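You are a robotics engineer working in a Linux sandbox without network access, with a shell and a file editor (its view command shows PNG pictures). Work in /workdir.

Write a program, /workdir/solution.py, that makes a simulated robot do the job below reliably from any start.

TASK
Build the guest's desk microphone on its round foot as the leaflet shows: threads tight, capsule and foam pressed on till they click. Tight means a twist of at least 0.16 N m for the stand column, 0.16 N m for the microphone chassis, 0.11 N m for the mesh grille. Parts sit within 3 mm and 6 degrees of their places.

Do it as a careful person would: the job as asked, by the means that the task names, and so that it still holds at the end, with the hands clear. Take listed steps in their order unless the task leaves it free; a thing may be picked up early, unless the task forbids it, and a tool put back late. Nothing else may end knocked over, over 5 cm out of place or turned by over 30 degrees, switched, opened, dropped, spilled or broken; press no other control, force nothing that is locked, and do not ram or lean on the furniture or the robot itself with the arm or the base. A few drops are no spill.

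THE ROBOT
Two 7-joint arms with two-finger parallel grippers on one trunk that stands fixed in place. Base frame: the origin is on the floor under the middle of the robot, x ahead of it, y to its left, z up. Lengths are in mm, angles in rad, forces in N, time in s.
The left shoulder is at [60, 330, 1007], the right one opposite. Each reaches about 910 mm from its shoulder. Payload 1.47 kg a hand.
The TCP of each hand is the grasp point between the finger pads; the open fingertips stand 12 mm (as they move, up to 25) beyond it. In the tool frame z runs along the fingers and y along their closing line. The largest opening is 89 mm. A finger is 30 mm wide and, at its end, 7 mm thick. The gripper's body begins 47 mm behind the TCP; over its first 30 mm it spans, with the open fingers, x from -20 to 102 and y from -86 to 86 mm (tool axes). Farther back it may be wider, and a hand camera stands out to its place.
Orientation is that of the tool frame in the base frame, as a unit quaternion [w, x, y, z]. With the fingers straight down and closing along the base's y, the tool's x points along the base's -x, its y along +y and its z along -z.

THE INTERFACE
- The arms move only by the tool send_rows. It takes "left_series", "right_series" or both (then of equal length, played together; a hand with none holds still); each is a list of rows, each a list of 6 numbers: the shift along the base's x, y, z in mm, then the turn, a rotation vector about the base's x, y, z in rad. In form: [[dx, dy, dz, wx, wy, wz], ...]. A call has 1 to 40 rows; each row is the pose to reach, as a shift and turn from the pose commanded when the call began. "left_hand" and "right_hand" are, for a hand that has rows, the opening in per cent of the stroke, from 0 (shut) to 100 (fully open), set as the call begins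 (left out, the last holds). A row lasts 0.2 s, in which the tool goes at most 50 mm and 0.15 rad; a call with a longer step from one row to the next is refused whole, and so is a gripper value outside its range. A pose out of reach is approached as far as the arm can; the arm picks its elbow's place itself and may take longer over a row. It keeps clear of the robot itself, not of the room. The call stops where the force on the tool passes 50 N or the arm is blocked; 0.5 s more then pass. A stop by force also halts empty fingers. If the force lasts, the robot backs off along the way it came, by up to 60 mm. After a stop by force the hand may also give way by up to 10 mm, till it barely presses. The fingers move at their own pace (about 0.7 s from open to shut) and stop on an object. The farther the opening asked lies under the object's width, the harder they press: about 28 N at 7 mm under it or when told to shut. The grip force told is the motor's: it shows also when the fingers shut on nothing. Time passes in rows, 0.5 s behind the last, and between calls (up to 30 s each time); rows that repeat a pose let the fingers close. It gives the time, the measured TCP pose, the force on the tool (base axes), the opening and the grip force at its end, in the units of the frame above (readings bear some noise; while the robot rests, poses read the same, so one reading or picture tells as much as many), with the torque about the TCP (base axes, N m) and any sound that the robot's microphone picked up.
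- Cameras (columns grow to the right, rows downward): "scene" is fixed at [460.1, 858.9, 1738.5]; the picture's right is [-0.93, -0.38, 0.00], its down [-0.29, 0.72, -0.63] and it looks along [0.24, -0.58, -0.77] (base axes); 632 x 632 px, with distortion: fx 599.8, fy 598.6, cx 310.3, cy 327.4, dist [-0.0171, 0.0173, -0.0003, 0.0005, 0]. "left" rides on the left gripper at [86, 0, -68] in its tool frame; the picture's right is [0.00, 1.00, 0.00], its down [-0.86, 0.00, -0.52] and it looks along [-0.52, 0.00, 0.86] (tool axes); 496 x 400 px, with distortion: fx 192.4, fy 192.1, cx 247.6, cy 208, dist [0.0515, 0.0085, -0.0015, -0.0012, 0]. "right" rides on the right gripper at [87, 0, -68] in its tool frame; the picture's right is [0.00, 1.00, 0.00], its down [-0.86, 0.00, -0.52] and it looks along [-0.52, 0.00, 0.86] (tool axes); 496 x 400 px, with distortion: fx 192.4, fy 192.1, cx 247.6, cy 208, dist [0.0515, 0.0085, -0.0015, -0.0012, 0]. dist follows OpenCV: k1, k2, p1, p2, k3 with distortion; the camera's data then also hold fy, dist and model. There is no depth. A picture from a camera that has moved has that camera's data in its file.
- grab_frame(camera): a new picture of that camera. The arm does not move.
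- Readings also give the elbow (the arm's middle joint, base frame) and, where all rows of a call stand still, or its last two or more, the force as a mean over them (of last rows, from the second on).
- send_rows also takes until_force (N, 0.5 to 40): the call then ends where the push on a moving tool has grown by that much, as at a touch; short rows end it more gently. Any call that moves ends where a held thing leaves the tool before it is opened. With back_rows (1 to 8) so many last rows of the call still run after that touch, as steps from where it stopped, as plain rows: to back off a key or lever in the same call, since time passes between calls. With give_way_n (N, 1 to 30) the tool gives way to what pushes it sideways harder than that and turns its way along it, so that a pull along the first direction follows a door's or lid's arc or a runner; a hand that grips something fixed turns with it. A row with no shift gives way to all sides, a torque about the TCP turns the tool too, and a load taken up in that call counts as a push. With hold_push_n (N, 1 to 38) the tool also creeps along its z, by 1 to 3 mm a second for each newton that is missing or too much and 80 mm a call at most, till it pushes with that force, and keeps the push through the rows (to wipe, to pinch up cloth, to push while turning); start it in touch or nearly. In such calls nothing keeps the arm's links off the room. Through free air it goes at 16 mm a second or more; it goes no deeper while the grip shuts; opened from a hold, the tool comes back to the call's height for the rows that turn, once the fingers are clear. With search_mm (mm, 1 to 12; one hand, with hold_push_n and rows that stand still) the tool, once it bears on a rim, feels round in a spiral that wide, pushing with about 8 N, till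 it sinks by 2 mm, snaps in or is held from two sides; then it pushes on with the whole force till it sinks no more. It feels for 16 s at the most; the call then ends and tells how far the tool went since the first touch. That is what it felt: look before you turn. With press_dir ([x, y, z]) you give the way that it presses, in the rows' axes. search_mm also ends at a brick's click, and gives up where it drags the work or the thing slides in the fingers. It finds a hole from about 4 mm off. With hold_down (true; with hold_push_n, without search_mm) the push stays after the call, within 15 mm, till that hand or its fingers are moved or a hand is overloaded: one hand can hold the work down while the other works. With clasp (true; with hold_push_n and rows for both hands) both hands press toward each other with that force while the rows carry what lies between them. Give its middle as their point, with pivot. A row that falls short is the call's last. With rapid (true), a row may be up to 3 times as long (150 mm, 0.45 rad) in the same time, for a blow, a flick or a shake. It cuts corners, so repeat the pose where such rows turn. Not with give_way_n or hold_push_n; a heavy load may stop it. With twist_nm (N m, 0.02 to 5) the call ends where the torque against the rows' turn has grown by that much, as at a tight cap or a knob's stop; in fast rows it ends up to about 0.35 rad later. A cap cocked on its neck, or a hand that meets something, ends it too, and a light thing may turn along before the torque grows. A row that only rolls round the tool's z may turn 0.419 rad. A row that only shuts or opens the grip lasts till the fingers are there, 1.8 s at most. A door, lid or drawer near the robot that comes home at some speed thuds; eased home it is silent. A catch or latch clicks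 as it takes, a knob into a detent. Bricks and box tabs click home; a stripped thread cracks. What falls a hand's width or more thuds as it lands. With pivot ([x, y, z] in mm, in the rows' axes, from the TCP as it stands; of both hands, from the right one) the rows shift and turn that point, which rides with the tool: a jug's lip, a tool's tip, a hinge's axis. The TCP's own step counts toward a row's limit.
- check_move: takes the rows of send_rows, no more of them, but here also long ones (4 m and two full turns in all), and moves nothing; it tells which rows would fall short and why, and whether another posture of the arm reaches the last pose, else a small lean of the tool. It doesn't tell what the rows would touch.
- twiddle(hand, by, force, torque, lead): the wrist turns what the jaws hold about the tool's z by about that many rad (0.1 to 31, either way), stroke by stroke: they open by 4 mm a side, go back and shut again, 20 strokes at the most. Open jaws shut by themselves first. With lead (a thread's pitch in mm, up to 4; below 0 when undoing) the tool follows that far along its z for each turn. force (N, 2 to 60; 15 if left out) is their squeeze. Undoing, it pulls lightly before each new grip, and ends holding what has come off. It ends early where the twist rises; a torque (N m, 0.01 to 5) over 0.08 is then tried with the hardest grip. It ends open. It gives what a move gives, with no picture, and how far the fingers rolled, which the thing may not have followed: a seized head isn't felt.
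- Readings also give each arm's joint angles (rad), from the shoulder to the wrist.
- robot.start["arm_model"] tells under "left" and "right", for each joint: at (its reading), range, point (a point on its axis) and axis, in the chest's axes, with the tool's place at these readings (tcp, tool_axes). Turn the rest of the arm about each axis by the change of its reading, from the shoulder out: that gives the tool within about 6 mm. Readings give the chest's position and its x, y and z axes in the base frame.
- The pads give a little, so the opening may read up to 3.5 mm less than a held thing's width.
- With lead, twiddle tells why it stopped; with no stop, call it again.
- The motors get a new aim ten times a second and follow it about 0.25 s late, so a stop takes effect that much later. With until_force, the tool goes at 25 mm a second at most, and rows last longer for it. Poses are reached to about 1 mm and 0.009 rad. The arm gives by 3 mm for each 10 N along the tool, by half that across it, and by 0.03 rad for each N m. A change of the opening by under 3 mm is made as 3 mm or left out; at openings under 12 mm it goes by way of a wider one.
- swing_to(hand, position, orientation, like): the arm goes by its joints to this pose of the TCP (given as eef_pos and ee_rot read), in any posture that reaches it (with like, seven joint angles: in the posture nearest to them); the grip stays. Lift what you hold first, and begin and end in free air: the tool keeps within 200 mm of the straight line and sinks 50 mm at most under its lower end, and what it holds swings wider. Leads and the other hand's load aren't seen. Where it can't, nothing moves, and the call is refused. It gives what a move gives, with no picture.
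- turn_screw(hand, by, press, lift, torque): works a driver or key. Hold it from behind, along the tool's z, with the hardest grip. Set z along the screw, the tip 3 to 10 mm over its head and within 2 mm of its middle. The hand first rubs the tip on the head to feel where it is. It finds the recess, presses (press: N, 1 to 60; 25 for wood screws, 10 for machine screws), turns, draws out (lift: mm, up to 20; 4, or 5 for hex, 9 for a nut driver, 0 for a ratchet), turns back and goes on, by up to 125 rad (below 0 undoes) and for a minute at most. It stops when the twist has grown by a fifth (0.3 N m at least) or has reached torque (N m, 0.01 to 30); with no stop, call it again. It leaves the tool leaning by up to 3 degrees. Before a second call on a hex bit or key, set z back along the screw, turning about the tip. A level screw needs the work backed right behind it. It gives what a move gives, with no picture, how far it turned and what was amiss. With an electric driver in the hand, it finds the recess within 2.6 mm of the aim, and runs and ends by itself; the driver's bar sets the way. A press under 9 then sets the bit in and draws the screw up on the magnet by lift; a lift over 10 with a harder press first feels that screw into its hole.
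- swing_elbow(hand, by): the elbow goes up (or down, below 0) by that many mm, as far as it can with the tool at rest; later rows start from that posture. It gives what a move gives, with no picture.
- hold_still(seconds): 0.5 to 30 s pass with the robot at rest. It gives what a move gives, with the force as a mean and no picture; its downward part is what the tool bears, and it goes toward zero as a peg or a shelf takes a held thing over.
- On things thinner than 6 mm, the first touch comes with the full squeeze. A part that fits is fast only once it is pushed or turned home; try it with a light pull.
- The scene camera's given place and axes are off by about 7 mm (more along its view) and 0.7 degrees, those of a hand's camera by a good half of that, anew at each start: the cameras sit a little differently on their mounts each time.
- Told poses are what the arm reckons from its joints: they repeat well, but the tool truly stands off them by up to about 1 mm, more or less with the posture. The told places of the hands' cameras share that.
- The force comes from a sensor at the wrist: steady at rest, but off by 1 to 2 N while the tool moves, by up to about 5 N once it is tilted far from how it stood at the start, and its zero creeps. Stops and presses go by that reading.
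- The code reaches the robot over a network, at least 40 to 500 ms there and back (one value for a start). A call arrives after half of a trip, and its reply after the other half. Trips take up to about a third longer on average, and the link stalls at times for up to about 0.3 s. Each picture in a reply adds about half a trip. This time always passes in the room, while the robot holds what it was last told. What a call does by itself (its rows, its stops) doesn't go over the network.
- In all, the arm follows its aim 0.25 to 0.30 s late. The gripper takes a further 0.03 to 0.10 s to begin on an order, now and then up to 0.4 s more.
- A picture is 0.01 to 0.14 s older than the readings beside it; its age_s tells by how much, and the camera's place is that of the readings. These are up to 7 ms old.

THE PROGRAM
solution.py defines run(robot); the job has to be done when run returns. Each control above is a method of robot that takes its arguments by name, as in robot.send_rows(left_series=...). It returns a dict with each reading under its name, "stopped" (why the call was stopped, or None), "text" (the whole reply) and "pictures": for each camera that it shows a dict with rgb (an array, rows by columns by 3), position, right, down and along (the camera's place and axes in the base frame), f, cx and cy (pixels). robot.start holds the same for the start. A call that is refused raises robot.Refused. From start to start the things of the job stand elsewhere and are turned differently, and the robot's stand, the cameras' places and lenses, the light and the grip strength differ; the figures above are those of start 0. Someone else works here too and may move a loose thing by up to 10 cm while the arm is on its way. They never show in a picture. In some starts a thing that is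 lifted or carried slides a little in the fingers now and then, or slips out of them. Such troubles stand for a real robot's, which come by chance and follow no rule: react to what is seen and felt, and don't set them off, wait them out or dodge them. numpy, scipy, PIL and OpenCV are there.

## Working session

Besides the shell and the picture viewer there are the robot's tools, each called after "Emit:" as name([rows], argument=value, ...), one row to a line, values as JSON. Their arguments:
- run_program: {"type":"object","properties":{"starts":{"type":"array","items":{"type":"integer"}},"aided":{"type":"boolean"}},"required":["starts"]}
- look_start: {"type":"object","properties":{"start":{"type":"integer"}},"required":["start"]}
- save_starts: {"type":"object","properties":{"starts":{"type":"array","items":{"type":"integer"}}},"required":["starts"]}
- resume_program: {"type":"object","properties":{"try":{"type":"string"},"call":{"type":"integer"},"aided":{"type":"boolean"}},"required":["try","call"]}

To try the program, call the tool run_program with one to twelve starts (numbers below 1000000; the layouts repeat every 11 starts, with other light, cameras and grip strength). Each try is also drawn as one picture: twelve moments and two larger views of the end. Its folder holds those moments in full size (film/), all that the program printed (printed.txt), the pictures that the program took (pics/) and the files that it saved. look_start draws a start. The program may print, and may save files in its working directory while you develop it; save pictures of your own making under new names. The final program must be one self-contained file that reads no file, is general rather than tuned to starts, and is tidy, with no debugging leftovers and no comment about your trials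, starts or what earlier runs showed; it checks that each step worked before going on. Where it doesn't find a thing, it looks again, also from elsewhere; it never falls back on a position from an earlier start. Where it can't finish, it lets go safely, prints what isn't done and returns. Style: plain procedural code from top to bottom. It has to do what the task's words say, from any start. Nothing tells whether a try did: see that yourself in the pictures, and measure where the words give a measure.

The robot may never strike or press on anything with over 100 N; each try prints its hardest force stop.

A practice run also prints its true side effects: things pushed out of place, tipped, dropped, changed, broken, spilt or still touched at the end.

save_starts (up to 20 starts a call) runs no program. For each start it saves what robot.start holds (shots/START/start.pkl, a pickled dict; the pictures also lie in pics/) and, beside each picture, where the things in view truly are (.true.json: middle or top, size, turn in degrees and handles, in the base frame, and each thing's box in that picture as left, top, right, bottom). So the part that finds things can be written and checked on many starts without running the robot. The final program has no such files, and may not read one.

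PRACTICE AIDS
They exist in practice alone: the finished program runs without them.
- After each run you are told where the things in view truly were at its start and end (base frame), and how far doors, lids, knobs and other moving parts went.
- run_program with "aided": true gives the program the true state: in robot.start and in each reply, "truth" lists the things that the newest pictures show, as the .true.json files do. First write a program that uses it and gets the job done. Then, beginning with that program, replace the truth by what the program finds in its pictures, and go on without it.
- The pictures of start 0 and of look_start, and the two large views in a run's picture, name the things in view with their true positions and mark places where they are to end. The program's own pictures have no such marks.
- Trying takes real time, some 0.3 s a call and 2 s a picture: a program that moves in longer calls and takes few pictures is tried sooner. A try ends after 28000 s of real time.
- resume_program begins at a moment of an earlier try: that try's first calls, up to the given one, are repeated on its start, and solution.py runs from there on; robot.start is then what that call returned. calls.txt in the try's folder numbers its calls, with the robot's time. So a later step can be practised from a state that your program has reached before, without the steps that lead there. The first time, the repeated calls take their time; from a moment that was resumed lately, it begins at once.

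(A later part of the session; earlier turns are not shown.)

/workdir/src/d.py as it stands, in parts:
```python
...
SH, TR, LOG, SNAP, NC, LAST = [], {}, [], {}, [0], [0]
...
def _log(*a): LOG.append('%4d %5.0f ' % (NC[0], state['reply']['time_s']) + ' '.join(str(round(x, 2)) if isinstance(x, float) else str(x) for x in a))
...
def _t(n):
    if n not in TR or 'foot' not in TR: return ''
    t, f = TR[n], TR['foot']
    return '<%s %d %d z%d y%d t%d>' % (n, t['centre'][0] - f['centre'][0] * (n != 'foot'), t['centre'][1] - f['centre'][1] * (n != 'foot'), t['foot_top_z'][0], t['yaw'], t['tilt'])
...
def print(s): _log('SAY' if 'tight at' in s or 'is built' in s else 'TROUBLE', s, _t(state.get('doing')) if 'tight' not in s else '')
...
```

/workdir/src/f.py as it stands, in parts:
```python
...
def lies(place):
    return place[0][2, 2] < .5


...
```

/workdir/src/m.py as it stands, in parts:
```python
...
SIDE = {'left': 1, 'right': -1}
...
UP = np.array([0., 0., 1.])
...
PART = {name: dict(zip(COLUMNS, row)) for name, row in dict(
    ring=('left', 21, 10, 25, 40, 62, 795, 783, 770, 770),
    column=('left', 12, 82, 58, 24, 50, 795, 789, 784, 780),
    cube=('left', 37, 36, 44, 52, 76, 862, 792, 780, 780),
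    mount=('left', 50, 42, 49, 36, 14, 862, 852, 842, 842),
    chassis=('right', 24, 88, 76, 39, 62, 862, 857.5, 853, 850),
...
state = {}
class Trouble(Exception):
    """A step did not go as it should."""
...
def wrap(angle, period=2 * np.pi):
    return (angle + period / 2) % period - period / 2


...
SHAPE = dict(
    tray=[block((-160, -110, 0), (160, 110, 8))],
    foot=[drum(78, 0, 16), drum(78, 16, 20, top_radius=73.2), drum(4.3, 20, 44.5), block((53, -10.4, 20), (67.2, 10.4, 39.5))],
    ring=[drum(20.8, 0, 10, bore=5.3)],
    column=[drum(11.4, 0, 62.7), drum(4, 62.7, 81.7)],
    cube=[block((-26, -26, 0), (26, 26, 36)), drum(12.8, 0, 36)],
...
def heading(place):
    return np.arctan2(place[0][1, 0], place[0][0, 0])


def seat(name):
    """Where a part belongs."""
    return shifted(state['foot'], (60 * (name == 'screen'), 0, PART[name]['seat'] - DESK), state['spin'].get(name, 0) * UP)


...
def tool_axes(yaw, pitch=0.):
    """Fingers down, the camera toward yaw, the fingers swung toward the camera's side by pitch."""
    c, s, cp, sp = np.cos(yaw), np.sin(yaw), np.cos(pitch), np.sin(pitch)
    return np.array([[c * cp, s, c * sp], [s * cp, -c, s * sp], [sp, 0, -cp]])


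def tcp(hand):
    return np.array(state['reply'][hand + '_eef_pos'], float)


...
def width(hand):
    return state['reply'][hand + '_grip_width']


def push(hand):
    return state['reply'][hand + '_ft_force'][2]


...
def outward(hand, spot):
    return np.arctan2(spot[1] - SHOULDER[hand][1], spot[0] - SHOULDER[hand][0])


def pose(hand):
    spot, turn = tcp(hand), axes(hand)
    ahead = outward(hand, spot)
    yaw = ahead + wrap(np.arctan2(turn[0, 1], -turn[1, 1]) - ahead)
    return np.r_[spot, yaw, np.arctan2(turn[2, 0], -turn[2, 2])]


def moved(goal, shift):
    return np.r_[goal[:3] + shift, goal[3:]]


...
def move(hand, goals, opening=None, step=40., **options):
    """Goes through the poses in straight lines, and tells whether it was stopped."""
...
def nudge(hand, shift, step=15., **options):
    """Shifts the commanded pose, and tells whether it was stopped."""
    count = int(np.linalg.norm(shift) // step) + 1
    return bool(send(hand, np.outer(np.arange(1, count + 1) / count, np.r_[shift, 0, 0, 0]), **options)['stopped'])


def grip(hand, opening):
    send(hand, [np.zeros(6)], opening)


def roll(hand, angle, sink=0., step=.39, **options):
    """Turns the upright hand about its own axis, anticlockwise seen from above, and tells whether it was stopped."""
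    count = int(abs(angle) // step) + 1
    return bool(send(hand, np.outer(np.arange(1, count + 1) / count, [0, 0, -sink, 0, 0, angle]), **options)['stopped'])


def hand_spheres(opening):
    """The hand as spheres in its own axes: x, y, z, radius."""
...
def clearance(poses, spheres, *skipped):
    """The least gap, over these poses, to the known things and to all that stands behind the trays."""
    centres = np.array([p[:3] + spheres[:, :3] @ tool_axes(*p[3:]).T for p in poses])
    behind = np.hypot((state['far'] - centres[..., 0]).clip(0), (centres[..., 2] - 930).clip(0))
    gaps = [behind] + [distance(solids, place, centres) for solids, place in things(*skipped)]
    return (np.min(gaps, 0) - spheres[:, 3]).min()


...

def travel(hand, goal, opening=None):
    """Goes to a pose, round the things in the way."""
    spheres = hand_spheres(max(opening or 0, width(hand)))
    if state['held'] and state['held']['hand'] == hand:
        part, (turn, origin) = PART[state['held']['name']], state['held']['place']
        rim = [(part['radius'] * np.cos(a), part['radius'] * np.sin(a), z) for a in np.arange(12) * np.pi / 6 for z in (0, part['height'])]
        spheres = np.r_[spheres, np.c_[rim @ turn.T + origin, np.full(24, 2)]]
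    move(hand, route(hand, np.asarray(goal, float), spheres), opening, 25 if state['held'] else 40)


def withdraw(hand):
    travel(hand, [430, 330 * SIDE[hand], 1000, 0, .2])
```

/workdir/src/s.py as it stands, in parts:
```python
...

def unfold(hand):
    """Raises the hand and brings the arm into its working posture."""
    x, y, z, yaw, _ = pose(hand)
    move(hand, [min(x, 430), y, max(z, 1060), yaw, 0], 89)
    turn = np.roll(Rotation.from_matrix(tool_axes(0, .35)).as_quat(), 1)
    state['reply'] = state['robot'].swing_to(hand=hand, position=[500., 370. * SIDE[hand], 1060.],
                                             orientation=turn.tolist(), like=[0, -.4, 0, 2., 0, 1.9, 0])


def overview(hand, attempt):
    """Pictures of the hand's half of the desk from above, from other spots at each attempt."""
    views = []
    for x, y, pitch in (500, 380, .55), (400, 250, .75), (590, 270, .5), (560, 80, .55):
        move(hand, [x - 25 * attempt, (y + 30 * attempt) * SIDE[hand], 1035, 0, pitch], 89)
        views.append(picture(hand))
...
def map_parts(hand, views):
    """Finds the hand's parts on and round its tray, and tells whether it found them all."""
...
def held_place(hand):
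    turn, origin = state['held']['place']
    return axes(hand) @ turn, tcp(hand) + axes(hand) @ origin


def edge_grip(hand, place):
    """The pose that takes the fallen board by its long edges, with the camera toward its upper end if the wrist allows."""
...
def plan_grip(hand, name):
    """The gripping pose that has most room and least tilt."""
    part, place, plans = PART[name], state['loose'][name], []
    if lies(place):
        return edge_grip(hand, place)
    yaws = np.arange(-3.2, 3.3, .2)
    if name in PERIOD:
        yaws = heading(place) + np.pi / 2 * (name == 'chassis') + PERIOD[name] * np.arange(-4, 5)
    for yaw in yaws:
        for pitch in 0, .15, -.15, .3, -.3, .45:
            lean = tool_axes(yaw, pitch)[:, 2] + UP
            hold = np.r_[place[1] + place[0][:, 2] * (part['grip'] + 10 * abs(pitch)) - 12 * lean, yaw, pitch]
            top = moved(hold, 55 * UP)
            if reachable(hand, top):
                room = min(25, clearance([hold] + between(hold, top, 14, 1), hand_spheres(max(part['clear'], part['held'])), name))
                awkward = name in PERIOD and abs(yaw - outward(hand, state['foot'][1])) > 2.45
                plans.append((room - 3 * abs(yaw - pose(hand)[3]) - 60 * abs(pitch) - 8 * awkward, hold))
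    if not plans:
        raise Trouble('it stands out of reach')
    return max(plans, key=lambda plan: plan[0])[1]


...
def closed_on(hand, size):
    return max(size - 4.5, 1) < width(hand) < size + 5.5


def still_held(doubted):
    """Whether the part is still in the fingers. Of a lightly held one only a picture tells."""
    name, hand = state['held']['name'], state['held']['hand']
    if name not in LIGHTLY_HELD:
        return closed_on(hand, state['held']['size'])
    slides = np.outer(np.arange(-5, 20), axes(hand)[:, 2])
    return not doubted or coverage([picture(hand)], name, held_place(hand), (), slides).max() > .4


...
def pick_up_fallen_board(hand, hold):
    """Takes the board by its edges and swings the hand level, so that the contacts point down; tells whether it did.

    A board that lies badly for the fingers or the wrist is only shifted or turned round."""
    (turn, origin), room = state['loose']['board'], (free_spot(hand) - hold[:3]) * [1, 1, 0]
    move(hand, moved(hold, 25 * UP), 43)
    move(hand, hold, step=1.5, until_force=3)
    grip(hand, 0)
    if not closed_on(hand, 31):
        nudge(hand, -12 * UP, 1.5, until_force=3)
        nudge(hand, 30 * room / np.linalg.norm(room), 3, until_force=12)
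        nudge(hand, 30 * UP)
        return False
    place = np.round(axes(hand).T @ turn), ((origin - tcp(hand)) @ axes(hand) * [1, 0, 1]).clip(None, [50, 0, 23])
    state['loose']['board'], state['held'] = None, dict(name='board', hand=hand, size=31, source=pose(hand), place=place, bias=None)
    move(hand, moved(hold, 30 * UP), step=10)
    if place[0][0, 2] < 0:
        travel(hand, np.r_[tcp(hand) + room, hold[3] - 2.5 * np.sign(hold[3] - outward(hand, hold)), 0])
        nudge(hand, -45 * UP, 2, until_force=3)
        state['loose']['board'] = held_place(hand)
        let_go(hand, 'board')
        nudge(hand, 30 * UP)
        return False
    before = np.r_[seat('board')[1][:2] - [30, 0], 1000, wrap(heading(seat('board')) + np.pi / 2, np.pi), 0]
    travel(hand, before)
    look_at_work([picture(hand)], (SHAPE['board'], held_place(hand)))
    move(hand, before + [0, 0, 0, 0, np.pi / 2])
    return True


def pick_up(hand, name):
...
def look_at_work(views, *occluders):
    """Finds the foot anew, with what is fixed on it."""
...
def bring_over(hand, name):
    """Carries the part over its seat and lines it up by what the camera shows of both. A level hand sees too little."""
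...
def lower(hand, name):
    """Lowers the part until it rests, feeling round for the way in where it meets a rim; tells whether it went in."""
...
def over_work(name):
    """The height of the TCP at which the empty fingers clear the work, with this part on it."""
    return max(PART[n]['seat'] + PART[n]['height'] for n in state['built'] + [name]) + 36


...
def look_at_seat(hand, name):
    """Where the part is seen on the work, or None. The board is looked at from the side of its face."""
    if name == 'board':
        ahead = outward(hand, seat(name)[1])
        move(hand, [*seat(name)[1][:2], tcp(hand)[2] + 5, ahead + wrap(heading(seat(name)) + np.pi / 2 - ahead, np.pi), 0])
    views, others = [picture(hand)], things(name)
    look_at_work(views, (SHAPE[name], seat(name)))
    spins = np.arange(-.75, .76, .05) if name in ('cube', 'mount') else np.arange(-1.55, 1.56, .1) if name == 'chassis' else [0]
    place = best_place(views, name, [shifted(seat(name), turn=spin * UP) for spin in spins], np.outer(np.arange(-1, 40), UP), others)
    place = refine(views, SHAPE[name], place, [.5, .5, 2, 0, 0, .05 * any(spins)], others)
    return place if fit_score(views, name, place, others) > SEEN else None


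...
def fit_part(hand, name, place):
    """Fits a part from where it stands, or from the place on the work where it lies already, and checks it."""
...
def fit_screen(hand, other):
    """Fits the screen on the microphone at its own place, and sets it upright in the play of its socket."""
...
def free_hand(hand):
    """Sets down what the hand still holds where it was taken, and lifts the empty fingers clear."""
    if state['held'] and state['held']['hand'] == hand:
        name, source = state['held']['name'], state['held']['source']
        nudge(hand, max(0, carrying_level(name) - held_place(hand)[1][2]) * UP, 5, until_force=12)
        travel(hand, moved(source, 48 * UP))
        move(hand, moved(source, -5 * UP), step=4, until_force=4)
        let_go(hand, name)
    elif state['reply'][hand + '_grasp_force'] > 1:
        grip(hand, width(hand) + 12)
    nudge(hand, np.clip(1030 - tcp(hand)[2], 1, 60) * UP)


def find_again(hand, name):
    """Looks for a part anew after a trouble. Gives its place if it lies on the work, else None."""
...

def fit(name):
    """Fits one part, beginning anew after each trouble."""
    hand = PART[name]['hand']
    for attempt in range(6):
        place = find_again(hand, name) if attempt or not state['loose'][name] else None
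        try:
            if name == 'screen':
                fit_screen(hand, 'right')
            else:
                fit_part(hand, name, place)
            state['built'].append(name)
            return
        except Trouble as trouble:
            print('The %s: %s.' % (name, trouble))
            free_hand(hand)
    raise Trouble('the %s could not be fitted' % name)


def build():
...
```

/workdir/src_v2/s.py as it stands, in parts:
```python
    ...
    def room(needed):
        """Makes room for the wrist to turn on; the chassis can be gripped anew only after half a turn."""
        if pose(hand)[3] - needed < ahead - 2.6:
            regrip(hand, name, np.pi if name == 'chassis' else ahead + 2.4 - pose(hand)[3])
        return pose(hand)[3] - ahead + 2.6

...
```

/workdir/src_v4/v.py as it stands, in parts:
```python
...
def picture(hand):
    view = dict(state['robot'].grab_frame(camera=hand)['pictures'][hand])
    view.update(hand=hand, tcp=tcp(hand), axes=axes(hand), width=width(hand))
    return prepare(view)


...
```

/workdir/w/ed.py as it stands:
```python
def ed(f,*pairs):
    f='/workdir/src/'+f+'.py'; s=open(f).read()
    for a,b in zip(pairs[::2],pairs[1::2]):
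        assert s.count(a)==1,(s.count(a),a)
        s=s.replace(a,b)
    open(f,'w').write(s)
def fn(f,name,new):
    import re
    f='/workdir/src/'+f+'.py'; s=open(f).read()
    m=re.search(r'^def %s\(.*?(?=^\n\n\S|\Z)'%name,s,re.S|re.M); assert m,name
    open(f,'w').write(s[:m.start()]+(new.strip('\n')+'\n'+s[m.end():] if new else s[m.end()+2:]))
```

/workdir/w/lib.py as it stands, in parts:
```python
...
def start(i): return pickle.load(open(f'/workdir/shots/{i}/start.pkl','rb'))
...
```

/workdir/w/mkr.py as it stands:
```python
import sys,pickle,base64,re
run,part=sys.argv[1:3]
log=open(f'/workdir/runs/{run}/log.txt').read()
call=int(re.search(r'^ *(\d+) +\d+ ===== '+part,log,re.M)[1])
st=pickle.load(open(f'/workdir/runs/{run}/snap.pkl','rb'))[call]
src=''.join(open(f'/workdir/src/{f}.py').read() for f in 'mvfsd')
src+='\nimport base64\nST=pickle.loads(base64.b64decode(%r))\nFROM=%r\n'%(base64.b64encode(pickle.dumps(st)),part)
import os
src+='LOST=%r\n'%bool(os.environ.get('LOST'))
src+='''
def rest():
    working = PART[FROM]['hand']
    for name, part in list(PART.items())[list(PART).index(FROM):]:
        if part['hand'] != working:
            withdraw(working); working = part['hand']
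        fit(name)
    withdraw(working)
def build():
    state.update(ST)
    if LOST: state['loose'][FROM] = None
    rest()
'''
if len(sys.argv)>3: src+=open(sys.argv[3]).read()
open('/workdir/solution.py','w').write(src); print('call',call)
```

```bash
cd /workdir; cat > w/x10.py <<'E'
def rest():
    h = 'right'
    base = pose(h)
    nudge(h, 12 * UP)
    for pitch, preload, targets in [(0, 6, (33, 29.5)), (0, 12, (33, 29.5)), (.5, 5, (33, 29.5)), (.25, 5, (33, 29.5)), (.5, 5, (33, 29.5, 24))] * 3:
        picture(h)
        t = TR['board']; yaw = np.radians(t['yaw'] - 90)
        spot = np.array(t['centre'][:2]) + [0, -2] + 7 * np.array([np.cos(yaw), np.sin(yaw)])
        tip = tool_axes(yaw, pitch) @ [-15 * (pitch > 0), 0, 23.5]
        move(h, np.r_[np.r_[spot, 766] - tip, yaw, pitch], 40)
        free = push(h)
        nudge(h, -18 * UP, 1.5, until_force=3)
        for _ in range(3):
            nudge(h, (push(h) - free - preload) / 3.3 * UP)
        z = (tcp(h) + tip)[2]; f = push(h)
        for target in targets:
            grip(h, target)
        nudge(h, (preload / 3 + 6) * UP, 2)
        picture(h)
        _log('NOTE', pitch, preload, targets, z, f, width(h), state['reply']['right_grasp_force'], _t('board'))
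        nudge(h, -12 * UP, 1.5, until_force=3)
        grip(h, 40)
        nudge(h, 15 * UP)
E
LOST=1 python3 w/mkr.py 027_start52 board w/x10.py
```

```text
call 278
```

Emit:
resume_program(try="030_start52", call=316, aided=true)

```text
start 52: the program ran to its end; ended at 782 s after 203 calls; force stops 0; side effects: none; picture: runs/032_start52/film.png
truly, at the start (base frame, mm): damper ring middle [570.0, 240.0, 759.0], turned -95.0 degrees; logo cube middle [589.0, 449.0, 772.0], turned -95.0 degrees; shock mount middle [680.0, 400.0, 775.0], turned -95.0 degrees; preamp board middle [576.0, -337.0, 781.0], turned -85.0 degrees; body sleeve middle [565.0, -238.0, 786.0], turned -85.0 degrees; pop screen middle [684.0, 222.0, 868.0], turned -95.0 degrees; stand column middle [579.0, 344.0, 795.0], turned -95.0 degrees; microphone chassis middle [556.0, -138.0, 798.0], turned -85.0 degrees; microphone capsule middle [656.0, -129.0, 769.0], turned -85.0 degrees; mesh grille middle [665.0, -229.0, 779.0], turned -85.0 degrees; foam windscreen middle [674.0, -328.0, 781.0], turned -85.0 degrees; microphone parts tray middle [615.0, -233.0, 758.0], turned -85.0 degrees; round stand foot middle [670.0, 50.0, 772.0], turned -90.0 degrees; host boom swivel middle [814.0, -137.0, 847.0], turned to -0.0 degrees (shut 0.0, open 40.0)
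truly, at the end (base frame, mm): damper ring middle [590.0, 46.0, 775.0], turned -33.0 degrees; logo cube middle [590.0, 44.0, 798.0], turned -90.0 degrees; shock mount middle [589.0, 45.0, 863.0], turned -91.0 degrees; preamp board middle [588.0, -129.0, 755.0], turned 52.0 degrees; body sleeve middle [568.0, -238.0, 786.0], turned -84.0 degrees; pop screen middle [684.0, 223.0, 868.0], turned -95.0 degrees; stand column middle [589.0, 45.0, 821.0], turned -138.0 degrees; microphone chassis middle [589.0, 45.0, 894.0], turned -91.0 degrees; microphone capsule middle [657.0, -128.0, 769.0], turned -85.0 degrees; mesh grille middle [667.0, -228.0, 779.0], turned -84.0 degrees; foam windscreen middle [677.0, -327.0, 781.0], turned -84.0 degrees; stand parts tray middle [635.0, 344.0, 762.0], turned -95.0 degrees; microphone parts tray middle [617.0, -233.0, 758.0], turned -84.0 degrees; guest fader middle [640.0, -585.0, 788.0], slid to 60.0 (shut 0.0, open 60.0); round stand foot middle [589.0, 45.0, 772.0], turned -92.0 degrees; guest mute button middle [672.0, -585.0, 783.0], slid to -0.0 (shut 0.0, open 2.0)
truly, parts that move: host boom swivel turns from 0 (shut) to 40 (open) degrees: -0 at the start, -0 to -0 on the way, -0 at the end; guest boom swivel turns from 0 (shut) to 40 (open) degrees: -0 at the start, -0 to -0 on the way, -0 at the end; guest fader slides from 0 (shut) to 60 (open) mm: 60 at the start, 60 to 60 on the way, 60 at the end; guest mute button slides from 0 (shut) to 2 (open) mm: -0 at the start, -0 to -0 on the way, -0 at the end
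```

```bash
cd /workdir; cat runs/032_start52/log.txt | sed 's/ q \[[^]]*\]//' | cut -c1-150 | grep -E "NOTE|TROU" 
```

```text
  11   558 NOTE 0 6 (33, 29.5) 753.9 4.8 30.7 6.7 <board 7 -166 z758 y51 t90>
  24   573 NOTE 0 12 (33, 29.5) 753.8 9.2 30.7 5.2 <board 7 -166 z756 y51 t90>
  37   588 NOTE 0.5 5 (33, 29.5) 754.39 2.7 30.7 6.0 <board 6 -167 z759 y51 t90>
  50   602 NOTE 0.25 5 (33, 29.5) 754.22 -0.7 30.7 5.9 <board 6 -167 z760 y51 t90>
  64   618 NOTE 0.5 5 (33, 29.5, 24) 754.39 2.6 30.7 26.4 <board 6 -168 z758 y51 t90>
  77   634 NOTE 0 6 (33, 29.5) 753.9 4.5 30.7 7.0 <board 5 -167 z757 y51 t90>
  90   648 NOTE 0 12 (33, 29.5) 753.9 10.3 28.9 0.1 <board 3 -170 z754 y51 t90>
 103   664 NOTE 0.5 5 (33, 29.5) 754.29 2.1 30.7 4.3 <board 2 -171 z758 y51 t90>
 116   678 NOTE 0.25 5 (33, 29.5) 754.02 2.8 30.7 6.0 <board 1 -171 z758 y51 t90>
 130   694 NOTE 0.5 5 (33, 29.5, 24) 754.49 2.4 30.7 25.5 <board 1 -171 z758 y51 t90>
 143   710 NOTE 0 6 (33, 29.5) 753.8 4.5 30.7 5.3 <board 0 -172 z758 y51 t90>
 156   725 NOTE 0 12 (33, 29.5) 753.9 9.5 31.2 5.3 <board -1 -171 z757 y51 t90>
 169   740 NOTE 0.5 5 (33, 29.5) 754.39 2.4 30.7 5.7 <board -1 -172 z758 y51 t90>
 182   756 NOTE 0.25 5 (33, 29.5) 754.22 3.1 30.7 4.3 <board -1 -173 z758 y52 t90>
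 196   772 NOTE 0.5 5 (33, 29.5, 24) 754.39 2.8 30.7 25.6 <board -1 -174 z759 y52 t90>
```

```bash
cd /workdir; awk '$1>=140 && $1<=175' runs/030_start52/log.txt | grep -v "find [fscg]" | grep -v overview| sed 's/ q \[[^]]*\]//' | cut -c1-170
```

```text
 140   749 find board [30, 31, 32, 33] 0.42 [-0.4 -2.3  0.5 -0.4] 
 141   749    . approach/travel/move r 9 [610.9 -70.7 825.6] F [ 0.3 -0.6 -0.9] -0.01 w 49.9 <board 14 -159 z754 y51 t90>  ['stops so far: 1, the hardest at 50 N']
 142   765 find board [34] 0.58 [ 0.4 -2.4  1.5 -0.9] 
 143   765    . approach/travel/move r 2 [ 608.3 -121.2  799.9] F [ 0.3 -0.7 -0.9] -0.02 w 49.9 <board 14 -159 z754 y51 t90>  ['stops so far: 1, the hardest at 50 N']
 144   768 find board [34, 35] 0.35 [-0.  -2.4  0.5 -0.7] 
 145   768    . pick_up/pick_up_fallen_board/move r 1 [ 610.1 -122.4  797.7] F [ 0.1 -0.2 -0.8] -0.01 w 42.9 <board 14 -159 z754 y51 t90>  ['stops so far: 1, the hardest 
 146   774    . pick_up/pick_up_fallen_board/move r 17 [ 609.8 -121.9  777.4] F [ 0.3 -0.4  0.1] -0.01 w 42.9 <board 14 -159 z754 y51 t90>  ['stops so far: 1, the hardest
 147   778    . pick_up/pick_up_fallen_board/grip r 1 [ 609.9 -121.9  778.4] F [-0.4 -0.6  2.3] -0.02 w 31.2 <board 13 -159 z754 y50 t90>  ['stops so far: 1, the hardest 
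 148   779    . pick_up/pick_up_fallen_board/move r 3 [ 609.3 -122.   801.5] F [ 0.1 -0.4 -1. ] -0.02 w 31.2 <board 12 -159 z777 y51 t90>  ['stops so far: 1, the hardest 
 149   780    . pick_up_fallen_board/travel/move r 14 [580.  -26.3 934.6] F [-0.1 -0.3 -0.9] -0.02 w 0.0 <board -17 -113 z750 y180 t109>  ['heard: thud', 'stops so far: 1
 150   783    . move/let_go/grip r 1 [579.9 -25.9 934.5] F [ 0.1 -0.3 -0.8] -0.02 w 50.4 <board -17 -107 z750 y-175 t107>  ['stops so far: 1, the hardest at 50 N']
 150   784 TROUBLE The board: it slipped out of the fingers. <board -17 -107 z750 y-175 t107>
 151   784    . fit/free_hand/nudge r 5 [580.  -26.8 994.4] F [ 0.2 -0.5 -0.7] -0.02 w 50.4 <board -17 -107 z750 y-175 t107>  ['stops so far: 1, the hardest at 50 N']
 152   786    . withdraw/travel/move r 9 [ 429.6 -329.1  999.6] F [ 0.1  0.2 -1.1] -0.01 w 50.4 <board -17 -107 z750 y-175 t107>  ['stops so far: 1, the hardest at 50 N']
 153   788    . find_again/unfold/move r 2 [ 429.5 -329.7 1060.3] F [ 0.1 -0.3 -1.2] -0.02 w 88.9 <board -17 -107 z750 y-175 t107>  ['stops so far: 1, the hardest at 50 N
 154   789    . fit/find_again/unfold r 0 [ 500.5 -369.3 1060. ] F [ 0.7 -0.5 -1.4] 0.02 w 88.9 <board -17 -107 z750 y-175 t107>  ['stops so far: 1, the hardest at 50 N']
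 162   798 find board [36, 37, 38, 39] 0.43 [-0.  -3.3  2.1  0.1] 
 163   798    . approach/travel/move r 31 [568.3 -53.9 811.4] F [-4.9 -4.2 -1. ] 0.35 w 49.1 <board -35 -109 z750 y-175 t107>  ['stops so far: 1, the hardest at 50 N']
 164   813 find board [40] 0.56 [-1.  -2.   0.5  0.1] 
 165   813    . approach/travel/move r 10 [571.3 -51.5 804.3] F [-9.5 -3.   1.4] 0.41 w 49.9 <board -79 -93 z750 y-175 t107>  ['stops so far: 1, the hardest at 50 N']
 166   818 find board [40, 41] 0.52 [ 0.1 -2.2 -0.2  0.3] 
 167   818    . pick_up/pick_up_fallen_board/move r 1 [572.6 -50.9 800.5] F [-7.8 -3.   3.6] 0.23 w 42.9 <board -79 -93 z750 y-175 t107>  ['stops so far: 1, the hardest a
 168   826    . pick_up/pick_up_fallen_board/move r 19 [572.5 -51.1 799.6] F [-1.2 -0.9 -1. ] -0.01 w 42.9 <board -79 -93 z750 y-175 t107>  ['stops so far: 1, the hardest
 169   827    . pick_up/pick_up_fallen_board/grip r 1 [572.3 -51.  799.6] F [ 0.   0.2 -1. ] -0.01 w 0.0 <board -79 -93 z750 y-175 t107>  ['stops so far: 1, the hardest a
 170   828    . pick_up/pick_up_fallen_board/nudge r 9 [572.3 -51.3 786.8] F [-1.2 -0.3 -1. ] 0.04 w 0.0 <board -79 -93 z750 y-175 t107>  ['stops so far: 1, the hardest a
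 171   830    . pick_up/pick_up_fallen_board/nudge r 10 [583.6 -77.3 789.1] F [-0.8  2.3  1.6] 0.0 w 0.0 <board -78 -95 z751 y-175 t106>  ['stops so far: 1, the hardest a
 172   833    . pick_up/pick_up_fallen_board/nudge r 3 [583.5 -78.7 817.8] F [ 0.   0.3 -1. ] -0.01 w 0.0 <board -78 -95 z750 y-175 t108>  ['stops so far: 1, the hardest 
 173   834    . approach/travel/move r 10 [571.1 -52.2 810.1] F [ 0.6 -0.5 -1.3] 0.0 w 49.7 <board -78 -95 z750 y-175 t108>  ['stops so far: 1, the hardest at 50 N']
 174   837 find board [42] 0.61 [-1.  -1.8  1.   0.4] 
 175   837    . approach/travel/move r 10 [571.1 -51.2 801.5] F [ 0.   0.3 -0.8] -0.01 w 49.7 <board -78 -95 z750 y-175 t108>  ['stops so far: 1, the hardest at 50 N']
```

```bash
cd /workdir; cat > w/e1.py <<'E'
from ed import *
ed('s',"""    move(hand, moved(hold, 25 * UP), 43)
    move(hand, hold, step=1.5, until_force=3)
    grip(hand, 0)
    if not closed_on(hand, 31):
        nudge(hand, -12 * UP, 1.5, until_force=3)
        nudge(hand, 30 * room / np.linalg.norm(room), 3, until_force=12)
""","""    move(hand, moved(hold, 25 * UP), 42)
    move(hand, hold, step=1.5, until_force=3)
    nudge(hand, -1.5 * UP)
    for opening in 33, 29.5:
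        grip(hand, opening)
    if squeeze(hand) < 2:
        nudge(hand, 30 * room / np.linalg.norm(room), 3, until_force=12)
""","""    A board that lies badly for the fingers or the wrist is only shifted or turned round.""",
"""    The fingers close gently, or they would ride over it. If it lies badly, it is only shifted or turned round.""",
"""    if lies(place):
        return edge_grip(hand, place)
    yaws""","""    if lies(place):
        if clearance([edge_grip(hand, place)], hand_spheres(42), name, 'foot') < -4:
            raise Trouble('there is no room for the hand where it lies')
        return edge_grip(hand, place)
    yaws""",
"return closed_on(hand, state['held']['size'])","return closed_on(hand, state['held']['size']) and squeeze(hand) > 2",
"elif state['reply'][hand + '_grasp_force'] > 1:","elif squeeze(hand) > 1:")
ed('m',"""def push(hand):""","""def squeeze(hand):
    return state['reply'][hand + '_grasp_force']


def push(hand):""")
E
cd w; python3 e1.py; cd ..;  cat > w/x10.py <<'E'
_let = let_go
def rest():
    h = 'right'
    nudge(h, 60 * UP)
    find_again(h, 'board')
    for k in range(3):
        try:
            pick_up(h, 'board'); bring_over(h, 'board')
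            _log('NOTE', lower(h, 'board'), squeeze(h), _t('board'))
            free_hand(h)
        except Trouble as t:
            print(str(t)); free_hand(h)
        find_again(h, 'board')
    fit('board'); _log('NOTE', _t('board'))
E
LOST=1 python3 w/mkr.py 027_start52 board w/x10.py
```

```text
call 278
```

Emit:
resume_program(try="030_start52", call=316, aided=true)

```text
start 52: the program ran to its end; ended at 1048 s after 255 calls; force stops 0; side effects: none; picture: runs/033_start52/film.png
truly, at the start (base frame, mm): damper ring middle [570.0, 240.0, 759.0], turned -95.0 degrees; logo cube middle [589.0, 449.0, 772.0], turned -95.0 degrees; shock mount middle [680.0, 400.0, 775.0], turned -95.0 degrees; preamp board middle [576.0, -337.0, 781.0], turned -85.0 degrees; body sleeve middle [565.0, -238.0, 786.0], turned -85.0 degrees; pop screen middle [684.0, 222.0, 868.0], turned -95.0 degrees; stand column middle [579.0, 344.0, 795.0], turned -95.0 degrees; microphone chassis middle [556.0, -138.0, 798.0], turned -85.0 degrees; microphone capsule middle [656.0, -129.0, 769.0], turned -85.0 degrees; mesh grille middle [665.0, -229.0, 779.0], turned -85.0 degrees; foam windscreen middle [674.0, -328.0, 781.0], turned -85.0 degrees; microphone parts tray middle [615.0, -233.0, 758.0], turned -85.0 degrees; round stand foot middle [670.0, 50.0, 772.0], turned -90.0 degrees; host boom swivel middle [814.0, -137.0, 847.0], turned to -0.0 degrees (shut 0.0, open 40.0)
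truly, at the end (base frame, mm): damper ring middle [590.0, 46.0, 775.0], turned -33.0 degrees; logo cube middle [590.0, 44.0, 798.0], turned -90.0 degrees; shock mount middle [589.0, 45.0, 863.0], turned -91.0 degrees; preamp board middle [571.0, 31.0, 893.0], turned 23.0 degrees; body sleeve middle [567.0, -238.0, 786.0], turned -84.0 degrees; pop screen middle [684.0, 223.0, 868.0], turned -95.0 degrees; stand column middle [589.0, 45.0, 821.0], turned -138.0 degrees; microphone chassis middle [589.0, 45.0, 894.0], turned -91.0 degrees; microphone capsule middle [657.0, -128.0, 769.0], turned -84.0 degrees; mesh grille middle [667.0, -228.0, 779.0], turned -84.0 degrees; foam windscreen middle [677.0, -328.0, 781.0], turned -84.0 degrees; stand parts tray middle [635.0, 344.0, 762.0], turned -95.0 degrees; microphone parts tray middle [617.0, -233.0, 758.0], turned -84.0 degrees; guest fader middle [640.0, -585.0, 788.0], slid to 60.0 (shut 0.0, open 60.0); round stand foot middle [589.0, 45.0, 772.0], turned -92.0 degrees; guest mute button middle [672.0, -585.0, 783.0], slid to -0.0 (shut 0.0, open 2.0)
truly, parts that move: host boom swivel turns from 0 (shut) to 40 (open) degrees: -0 at the start, -0 to -0 on the way, -0 at the end; guest boom swivel turns from 0 (shut) to 40 (open) degrees: -0 at the start, -0 to -0 on the way, -0 at the end; guest fader slides from 0 (shut) to 60 (open) mm: 60 at the start, 60 to 60 on the way, 60 at the end; guest mute button slides from 0 (shut) to 2 (open) mm: -0 at the start, -0 to -0 on the way, -0 at the end; host fader slides from 0 (shut) to 60 (open) mm: 60 at the start, 60 to 60 on the way, 60 at the end; music fader slides from 0 (shut) to 60 (open) mm: 0 at the start, 0 to 0 on the way, 0 at the end; guest gain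 knob turns from 0 (shut) to 270 (open) degrees: 135 at the start, 135 to 135 on the way, 135 at the end
```

```bash
cd /workdir; cat runs/033_start52/log.txt | sed 's/ q \[[^]]*\]//' | cut -c1-150 | grep -E "NOTE|TROU|work |lowered|seated|fallen_board/grip|Err|Trace" 
```

```text
  20   584    . pick_up/pick_up_fallen_board/grip r 1 [ 603.5 -128.5  777.9] F [-0.2 -0.9  4.2] -0.03 w 32.0 <board 8 -166 z754 y51 t90>  
  21   586    . pick_up/pick_up_fallen_board/grip r 1 [ 603.5 -128.5  778. ] F [-1.3 -0.8  4.2] -0.02 w 31.2 <board 8 -167 z754 y51 t90>  
  24   592 work [6] [589.5  43.2 750. ] [ 0.5 -1.8  0.   0.1]
  33   605 lowered [-0.3 -0.1 42.3] <board 2 -1 z917 y89 t4> False
  33   605 NOTE True 4.9 <board 2 -1 z917 y89 t4>
  57   659    . pick_up/pick_up_fallen_board/grip r 1 [ 604.4 -130.   778.2] F [-1.4 -1.2  4.7] -0.06 w 33.3 <board 8 -167 z754 y51 t90>  
  58   660    . pick_up/pick_up_fallen_board/grip r 1 [ 604.8 -130.2  778.7] F [-1.  -1.3  4.4] 0.0 w 29.6 <board 8 -167 z754 y51 t90>  
  60   663 TROUBLE it slipped out of the fingers <board 8 -166 z754 y51 t90>
  80   705    . pick_up/pick_up_fallen_board/grip r 1 [ 604.6 -129.2  778.1] F [-0.8 -1.   4.8] -0.01 w 32.5 <board 8 -166 z754 y51 t90>  
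  81   706    . pick_up/pick_up_fallen_board/grip r 1 [ 604.1 -129.7  778.2] F [ 0.  -1.   3.6] -0.03 w 30.7 <board 8 -167 z754 y50 t90>  
  84   712 work [20] [589.7  43.4 750. ] [ 0.7 -1.6  0.   0. ]
  91   723 lowered [-0.5  0.4 42.2] <board 1 0 z916 y89 t0> False
  91   723 NOTE True 6.6 <board 1 0 z916 y89 t0>
 115   772    . pick_up/pick_up_fallen_board/grip r 1 [ 603.9 -129.9  778.1] F [ 0.4 -0.2  2.9] -0.05 w 32.8 <board 8 -166 z754 y50 t90>  
 116   773    . pick_up/pick_up_fallen_board/grip r 1 [ 604.1 -129.7  780. ] F [-0.4  0.   6.6] -0.01 w 28.1 <board 8 -167 z754 y50 t90>  
 126   791    . pick_up/pick_up_fallen_board/grip r 1 [ 603.1 -134.3  778.5] F [-1.2 -0.5  4.1] -0.06 w 32.8 <board 7 -171 z754 y50 t90>  
 127   792    . pick_up/pick_up_fallen_board/grip r 1 [ 604.6 -133.4  780.6] F [1.1 0.2 1.3] 0.0 w 29.1 <board 7 -172 z754 y51 t90>  ['stopped in row 
 139   814    . pick_up/pick_up_fallen_board/grip r 1 [ 589.2 -157.6  778.7] F [-1.4 -0.5  4.4] -0.02 w 31.2 <board -5 -193 z754 y29 t90>  
 140   816    . pick_up/pick_up_fallen_board/grip r 1 [ 589.3 -157.6  778.8] F [-1.5 -0.7  3.7] -0.02 w 30.7 <board -4 -193 z754 y29 t90>  
 142   819 TROUBLE The board: it slipped out of the fingers. <board -5 -193 z754 y29 t90>
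 162   858    . pick_up/pick_up_fallen_board/grip r 1 [ 588.6 -158.1  778.4] F [-1.3  0.   4.5] -0.04 w 32.5 <board -5 -193 z754 y29 t90>  
 163   859    . pick_up/pick_up_fallen_board/grip r 1 [ 588.7 -158.1  778.5] F [-1.  -0.3  4.5] -0.02 w 30.7 <board -5 -193 z754 y29 t90>  
 166   866 work [38] [589.6  43.2 750. ] [ 0.6 -1.8  0.   0.1]
 168   869 TROUBLE The board: it slipped out of the fingers. <board -18 -14 z879 y23 t90>
 172   873 work [39] [589.7  43.5 750. ] [ 0.7 -1.5  0.  -0.1]
 172   873 seated 39 None <board -18 -14 z879 y23 t90> False
 186   903 work [44] [589.7  43.3 750. ] [ 0.7 -1.7  0.  -0.1]
 186   903 seated 44 None <board -18 -14 z879 y23 t90> False
 200   936 work [49] [589.8  43.4 750. ] [ 0.8 -1.6  0.  -0.1]
 200   936 seated 49 None <board -18 -14 z879 y23 t90> False
 211   950 TROUBLE The board: there is no room for the hand where it lies. <board -18 -14 z879 y23 t90>
 226   988 work [58] [589.9  43.4 750. ] [ 0.9 -1.6  0.  -0.1]
 226   988 seated 58 None <board -18 -14 z879 y23 t90> False
 240  1021 work [63] [589.6  43.7 750. ] [ 0.6 -1.3  0.  -0.2]
 240  1021 seated 63 None <board -18 -14 z879 y23 t90> False
 251  1034 TROUBLE Stopped: the board is not to be seen standing anywhere. Not fitted: board, sleeve, capsule, grille, foam, screen. <board -18 -14 z8
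```

```bash
cd /workdir; cat > w/e1.py <<'E'
from ed import *
ed('s',"""    before = np.r_[seat('board')[1][:2] - [30, 0], 1000, wrap(heading(seat('board')) + np.pi / 2, np.pi), 0]
    travel(hand, before)
    look_at_work([picture(hand)], (SHAPE['board'], held_place(hand)))
    move(hand, before + [0, 0, 0, 0, np.pi / 2])
""","""    for pitch in 0, np.pi / 2:
        travel(hand, np.r_[hold[:2] + room[:2], 950, wrap(heading(seat('board')) + np.pi / 2, np.pi), pitch])
""")
E
cd w; python3 e1.py; cd ..; python3 - <<'E'
import pickle
s=pickle.load(open('/workdir/shots/0/start.pkl','rb'))
m=s['arm_model']['right']
print([j['range'] for j in (m['joints'] if isinstance(m,dict) else m)])
E
grep -n "def pick_up_fallen_board" -A32 src/s.py; LOST=1 python3 w/mkr.py 027_start52 board w/x10.py
```

```text
273:def pick_up_fallen_board(hand, hold):
274-    """Takes the board by its edges and swings the hand level, so that the contacts point down; tells whether it did.
275-
276-    The fingers close gently, or they would ride over it. If it lies badly, it is only shifted or turned round."""
277-    (turn, origin), room = state['loose']['board'], (free_spot(hand) - hold[:3]) * [1, 1, 0]
278-    move(hand, moved(hold, 25 * UP), 42)
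279-    move(hand, hold, step=1.5, until_force=3)
280-    nudge(hand, -1.5 * UP)
281-    for opening in 33, 29.5:
282-        grip(hand, opening)
283-    if squeeze(hand) < 2:
284-        nudge(hand, 30 * room / np.linalg.norm(room), 3, until_force=12)
285-        nudge(hand, 30 * UP)
286-        return False
287-    place = np.round(axes(hand).T @ turn), ((origin - tcp(hand)) @ axes(hand) * [1, 0, 1]).clip(None, [50, 0, 23])
288-    state['loose']['board'], state['held'] = None, dict(name='board', hand=hand, size=31, source=pose(hand), place=place, bias=None)
289-    move(hand, moved(hold, 30 * UP), step=10)
290-    if place[0][0, 2] < 0:
291-        travel(hand, np.r_[tcp(hand) + room, hold[3] - 2.5 * np.sign(hold[3] - outward(hand, hold)), 0])
292-        nudge(hand, -45 * UP, 2, until_force=3)
293-        state['loose']['board'] = held_place(hand)
294-        let_go(hand, 'board')
295-        nudge(hand, 30 * UP)
296-        return False
297-    for pitch in 0, np.pi / 2:
298-        travel(hand, np.r_[hold[:2] + room[:2], 950, wrap(heading(seat('board')) + np.pi / 2, np.pi), pitch])
299-    return True
300-
301-
302-def pick_up(hand, name):
303-    for _ in range(4):
304-        hold = approach(hand, name)
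305-        if not lies(state['loose'][name]):
call 278Traceback (most recent call last):
  File "<stdin>", line 4, in <module>
KeyError: 'joints'
```

Emit:
resume_program(try="030_start52", call=316, aided=true)

```text
start 52: the program ran to its end; ended at 617 s after 37 calls; force stops 0; side effects: none; picture: runs/034_start52/film.png
truly, at the start (base frame, mm): damper ring middle [570.0, 240.0, 759.0], turned -95.0 degrees; logo cube middle [589.0, 449.0, 772.0], turned -95.0 degrees; shock mount middle [680.0, 400.0, 775.0], turned -95.0 degrees; preamp board middle [576.0, -337.0, 781.0], turned -85.0 degrees; body sleeve middle [565.0, -238.0, 786.0], turned -85.0 degrees; pop screen middle [684.0, 222.0, 868.0], turned -95.0 degrees; stand column middle [579.0, 344.0, 795.0], turned -95.0 degrees; microphone chassis middle [556.0, -138.0, 798.0], turned -85.0 degrees; microphone capsule middle [656.0, -129.0, 769.0], turned -85.0 degrees; mesh grille middle [665.0, -229.0, 779.0], turned -85.0 degrees; foam windscreen middle [674.0, -328.0, 781.0], turned -85.0 degrees; microphone parts tray middle [615.0, -233.0, 758.0], turned -85.0 degrees; round stand foot middle [670.0, 50.0, 772.0], turned -90.0 degrees; host boom swivel middle [814.0, -137.0, 847.0], turned to -0.0 degrees (shut 0.0, open 40.0)
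truly, at the end (base frame, mm): damper ring middle [590.0, 46.0, 775.0], turned -33.0 degrees; logo cube middle [590.0, 44.0, 798.0], turned -90.0 degrees; shock mount middle [589.0, 45.0, 863.0], turned -91.0 degrees; preamp board middle [599.0, -63.0, 760.0], turned 47.0 degrees; body sleeve middle [568.0, -238.0, 786.0], turned -84.0 degrees; pop screen middle [684.0, 223.0, 868.0], turned -95.0 degrees; stand column middle [589.0, 45.0, 821.0], turned -138.0 degrees; microphone chassis middle [589.0, 45.0, 894.0], turned -91.0 degrees; microphone capsule middle [657.0, -128.0, 769.0], turned -84.0 degrees; mesh grille middle [667.0, -228.0, 779.0], turned -84.0 degrees; foam windscreen middle [677.0, -327.0, 781.0], turned -84.0 degrees; round stand foot middle [589.0, 45.0, 772.0], turned -92.0 degrees; host boom swivel middle [814.0, -137.0, 847.0], turned to -0.0 degrees (shut 0.0, open 40.0); microphone parts tray middle [617.0, -233.0, 758.0], turned -84.0 degrees; stand parts tray middle [635.0, 344.0, 762.0], turned -95.0 degrees; binder clip middle [810.0, -240.0, 758.0], turned -70.0 degrees
truly, parts that move: host boom swivel turns from 0 (shut) to 40 (open) degrees: -0 at the start, -0 to -0 on the way, -0 at the end; guest boom swivel turns from 0 (shut) to 40 (open) degrees: -0 at the start, -0 to -0 on the way, -0 at the end; guest fader slides from 0 (shut) to 60 (open) mm: 60 at the start, 60 to 60 on the way, 60 at the end; guest mute button slides from 0 (shut) to 2 (open) mm: -0 at the start, -0 to -0 on the way, -0 at the end; host fader slides from 0 (shut) to 60 (open) mm: 60 at the start, 60 to 60 on the way, 60 at the end
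```

```bash
cd /workdir; d=$(ls -d runs/* | tail -1); echo $d; cat $d/log.txt | sed 's/ q \[[^]]*\]//' | cut -c1-150 | grep -E "NOTE|TROU|work |lowered|seated|fallen_board/grip|Err|Trace" 
```

```text
runs/034_start52
  20   585    . pick_up/pick_up_fallen_board/grip r 1 [ 604.3 -128.8  778.1] F [-0.8 -0.9  4.3] -0.03 w 32.8 <board 8 -166 z754 y51 t90>  
  21   586    . pick_up/pick_up_fallen_board/grip r 1 [ 603.5 -129.4  778.2] F [-1.3 -1.2  3.9] -0.02 w 30.7 <board 7 -167 z754 y51 t91>  
  30   607 lowered [-0.6  0.1 41.2] <board 1 0 z917 y89 t1> False
  30   607 NOTE True 4.7 <board 1 0 z917 y89 t1>
  33   613 TROUBLE it slipped out of the fingers <board 10 -108 z750 y47 t78>
  34   614 TROUBLE Stopped: the arm fell short of its goal. Not fitted: board, sleeve, capsule, grille, foam, screen. <board 10 -108 z750 y47 t78>
  37   617 TROUBLE The right hand could not be taken back: the arm fell short of its goal. <board 10 -108 z750 y47 t78>
```

```bash
cd /workdir; awk '$1>=22' runs/034_start52/log.txt | cut -c1-330; python3 - <<'E'
import pickle
s=pickle.load(open('/workdir/shots/0/start.pkl','rb'))
m=s['arm_model']['right']
print(m.keys()); print(m['range'])
E
```

```text
  22   588    . pick_up/pick_up_fallen_board/move r 3 [ 604.3 -128.7  801.1] F [ 0.4 -0.4 -1.2] -0.02 w 30.7 q [0.9 1.1 0.5] <board 8 -166 z777 y51 t91>  
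  23   589    . pick_up_fallen_board/travel/move r 11 [ 578.6 -341.9  949.8] F [ 0.3  0.  -0.8] -0.03 w 30.7 q [ 0.5  1.2 -0.4] <board -19 -386 z925 y90 t90>  
  24   592    . pick_up_fallen_board/travel/move r 12 [ 578.1 -341.8  950.3] F [ 2.7 -2.7 -3. ] 0.37 w 30.7 q [ 0.1 -1.6  0.4] <board 13 -386 z915 y90 t0>  
  25   596    . bring_over/travel/move r 18 [567.3  44.3 988.3] F [ 2.7 -2.6 -3.1] 0.36 w 30.7 q [ 1.3 -1.  -0.3] <board 2 1 z953 y90 t0>  
  26   601    . rest/lower/move r 3 [568.7  43.5 977. ] F [ 2.6 -2.8 -3.3] 0.39 w 30.7 q [ 1.3 -1.  -0.3] <board 3 0 z942 y90 t0>  
  27   602    . lower/settle/nudge r 1 [568.6  43.5 977.3] F [ 2.7 -2.8 -3.3] 0.37 w 30.7 q [ 1.3 -1.  -0.3] <board 3 0 z942 y90 t0>  
  28   603    . lower/settle/nudge r 1 [567.7  43.  977.3] F [ 2.7 -2.6 -3.3] 0.35 w 30.7 q [ 1.3 -1.  -0.3] <board 2 -1 z942 y90 t0>  
  29   604    . lower/settle/nudge r 1 [567.8  43.1 977.3] F [ 2.6 -2.6 -3.3] 0.35 w 30.7 q [ 1.3 -1.  -0.3] <board 2 -1 z942 y90 t0>  
  30   604    . rest/lower/nudge r 8 [567.2  43.7 951.9] F [ 2.2 -2.6 -1.9] 0.36 w 30.7 q [ 1.3 -1.  -0.2] <board 1 0 z917 y89 t1>  ['stopped in row 8 (right hand): the force']
  30   607 lowered [-0.6  0.1 41.2] <board 1 0 z917 y89 t1> False
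  30   607 NOTE True 4.7 <board 1 0 z917 y89 t1>
  31   607    . rest/free_hand/nudge r 8 [567.8  43.4 988.4] F [ 2.8 -2.5 -3.4] 0.34 w 30.7 q [ 1.3 -1.  -0.3] <board 2 0 z953 y89 t1>  
  32   609    . free_hand/travel/move r 22 [ 591.9  -77.1 1006.2] F [ 0.8 -0.4 -1.4] -0.03 w 28.3 q [ 2.9 -1.5 -2.1] <board 10 -108 z750 y47 t78>  ['right hand out of reach, approached as far as the arm can: row 11 (row 11: joint 3 at its end (1 is at the shoulder); short by 13.0 mm and 0.122 rad)', 'heard: thud', 'stopped in ro
  33   612    . move/let_go/grip r 1 [ 591.9  -77.  1006. ] F [ 0.6 -0.6 -1.7] -0.01 w 49.7 q [ 2.9 -1.5 -2.1] <board 10 -108 z750 y47 t78>  
  33   613 TROUBLE it slipped out of the fingers <board 10 -108 z750 y47 t78>
  34   613    . rest/free_hand/nudge r 2 [ 591.1  -77.6 1010.7] F [ 0.9 -0.8 -1.8] 0.0 w 49.7 q [ 2.9 -1.5 -2.1] <board 10 -108 z750 y47 t78>  ['right hand out of reach, approached as far as the arm can: row 1 (row 1: joint 3 at its end (1 is at the shoulder); short by 8.0 mm and 0.0 rad)']
  34   614 TROUBLE Stopped: the arm fell short of its goal. Not fitted: board, sleeve, capsule, grille, foam, screen. <board 10 -108 z750 y47 t78>
  35   614    . free_hand/nudge l 3 [ 430.3  330.1 1030.3] F [-0.3  0.1  0.5] -0.04 w 13.5 q [ 0.3  1.1 -0.2] <board 10 -108 z750 y47 t78>  
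  36   616    . withdraw/travel/move l 1 [430.1 329.6 999.6] F [-0.1 -0.1  0.5] -0.04 w 13.5 q [ 0.3  1.  -0.2] <board 10 -108 z750 y47 t78>  
  37   616    . free_hand/nudge r 2 [ 590.   -78.  1012.2] F [ 0.7 -0.6 -1.8] 0.0 w 49.7 q [ 2.8 -1.5 -2.1] <board 10 -108 z750 y47 t78>  ['right hand out of reach, approached as far as the arm can: row 1 (row 1: joint 3 at its end (1 is at the shoulder); short by 8.0 mm and 0.0 rad)']
  37   617 TROUBLE The right hand could not be taken back: the arm fell short of its goal. <board 10 -108 z750 y47 t78>
  37   617 end <foot 589 45 z750 y-92 t0> <ring 1 1 z770 y-33 t0> <column 0 0 z780 y-138 t0> <cube 1 -1 z780 y-90 t0> <mount 0 0 z842 y-91 t0> <chassis 0 0 z850 y-91 t0> <board 10 -108 z750 y47 t78> <sleeve -21 -283 z754 y-84 t0> <capsule 68 -173 z754 y-84 t0> <grille 78 -273 z754 y-84 t0> <foam 88 -372 z754 y-84 t0> <screen 95 
dict_keys(['at', 'range', 'point', 'axis', 'slides', 'tcp', 'tool_axes'])
[[-3.05433, 3.05433], [-2.02458, 2.05949], [-3.05433, 3.05433], [-0.05236, 3.15905], [-3.05433, 3.05433], [-1.65806, 3.10669], [-3.05433, 3.05433]]
```

```bash
cd /workdir; cat > w/e1.py <<'E'
from ed import *
fn('s','unfold','')
ed('m','''def travel(hand, goal, opening=None):
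    """Goes to a pose, round the things in the way."""
''','''def unfold(hand):
    """Raises the hand and brings the arm into its working posture."""
    x, y, z, yaw, pitch = pose(hand)
    move(hand, [min(x, 430), y, max(z, 1060), yaw, pitch])
    turn = np.roll(Rotation.from_matrix(tool_axes(0, .35)).as_quat(), 1)
    state['reply'] = state['robot'].swing_to(hand=hand, position=[500., 370. * SIDE[hand], 1060.],
                                             orientation=turn.tolist(), like=[0, -.4, 0, 2., 0, 1.9, 0])


def travel(hand, goal, opening=None):
    """Goes to a pose, round the things in the way. A level hand comes upright by its joints, lest the wrist flip."""
    if pose(hand)[4] > 1 > goal[4]:
        unfold(hand)
''')
ed('s',"        move(hand, [*seat(name)[1][:2], tcp(hand)[2] + 5, ahead","        travel(hand, [*seat(name)[1][:2], tcp(hand)[2] + 5, ahead")
fn('s','find_again','''def find_again(hand, name, attempt):
    """Looks for a part anew, from other spots at each attempt. Gives its place if it lies on the work, else None."""
    spot = seat(name)[1]
    if name != 'screen' and (attempt > 1 or np.linalg.norm((tcp(hand) - spot)[:2]) < 60):
        yaw = outward(hand, spot) + attempt % 3 - 1
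        travel(hand, [*spot[:2], min(over_work(name) + 25, 1035), yaw, 0], PART[name]['clear'])
        place = look_at_seat(hand, name)
        if place:
            return place
    withdraw(hand)
    unfold(hand)
    map_parts(hand, overview(hand, (attempt - 1) % 3))
    if not state['loose'][name]:
        raise Trouble('it is not to be seen standing anywhere')
    return None
''')
fn('s','fit','''def fit(name):
    """Fits one part, beginning anew after each trouble."""
    hand = PART[name]['hand']
    for attempt in range(8):
        try:
            if attempt:
                free_hand(hand)
            place = find_again(hand, name, attempt) if attempt or not state['loose'][name] else None
            if name == 'screen':
                fit_screen(hand, 'right')
            else:
                fit_part(hand, name, place)
            state['built'].append(name)
            return
        except Trouble as trouble:
            print('The %s: %s.' % (name, trouble))
    raise Trouble('the %s could not be fitted' % name)
''')
E
cd w; python3 e1.py; cd ..; sed -n 1,14p src/s.py; LOST=1 python3 w/mkr.py 027_start52 board w/x10.py; sed -i "s/find_again(h, 'board')/find_again(h, 'board', 1)/" w/x10.py;  LOST=1 python3 w/mkr.py 027_start52 board w/x10.py
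```

```text
# Getting ready

FINDING_ORDER = 'ring cube mount screen column foam sleeve capsule board grille chassis'.split()
SEEN = .1


def overview(hand, attempt):
    """Pictures of the hand's half of the desk from above, from other spots at each attempt."""
    views = []
    for x, y, pitch in (500, 380, .55), (400, 250, .75), (590, 270, .5), (560, 80, .55):
        move(hand, [x - 25 * attempt, (y + 30 * attempt) * SIDE[hand], 1035, 0, pitch], 89)
        views.append(picture(hand))
call 278
call 278
```

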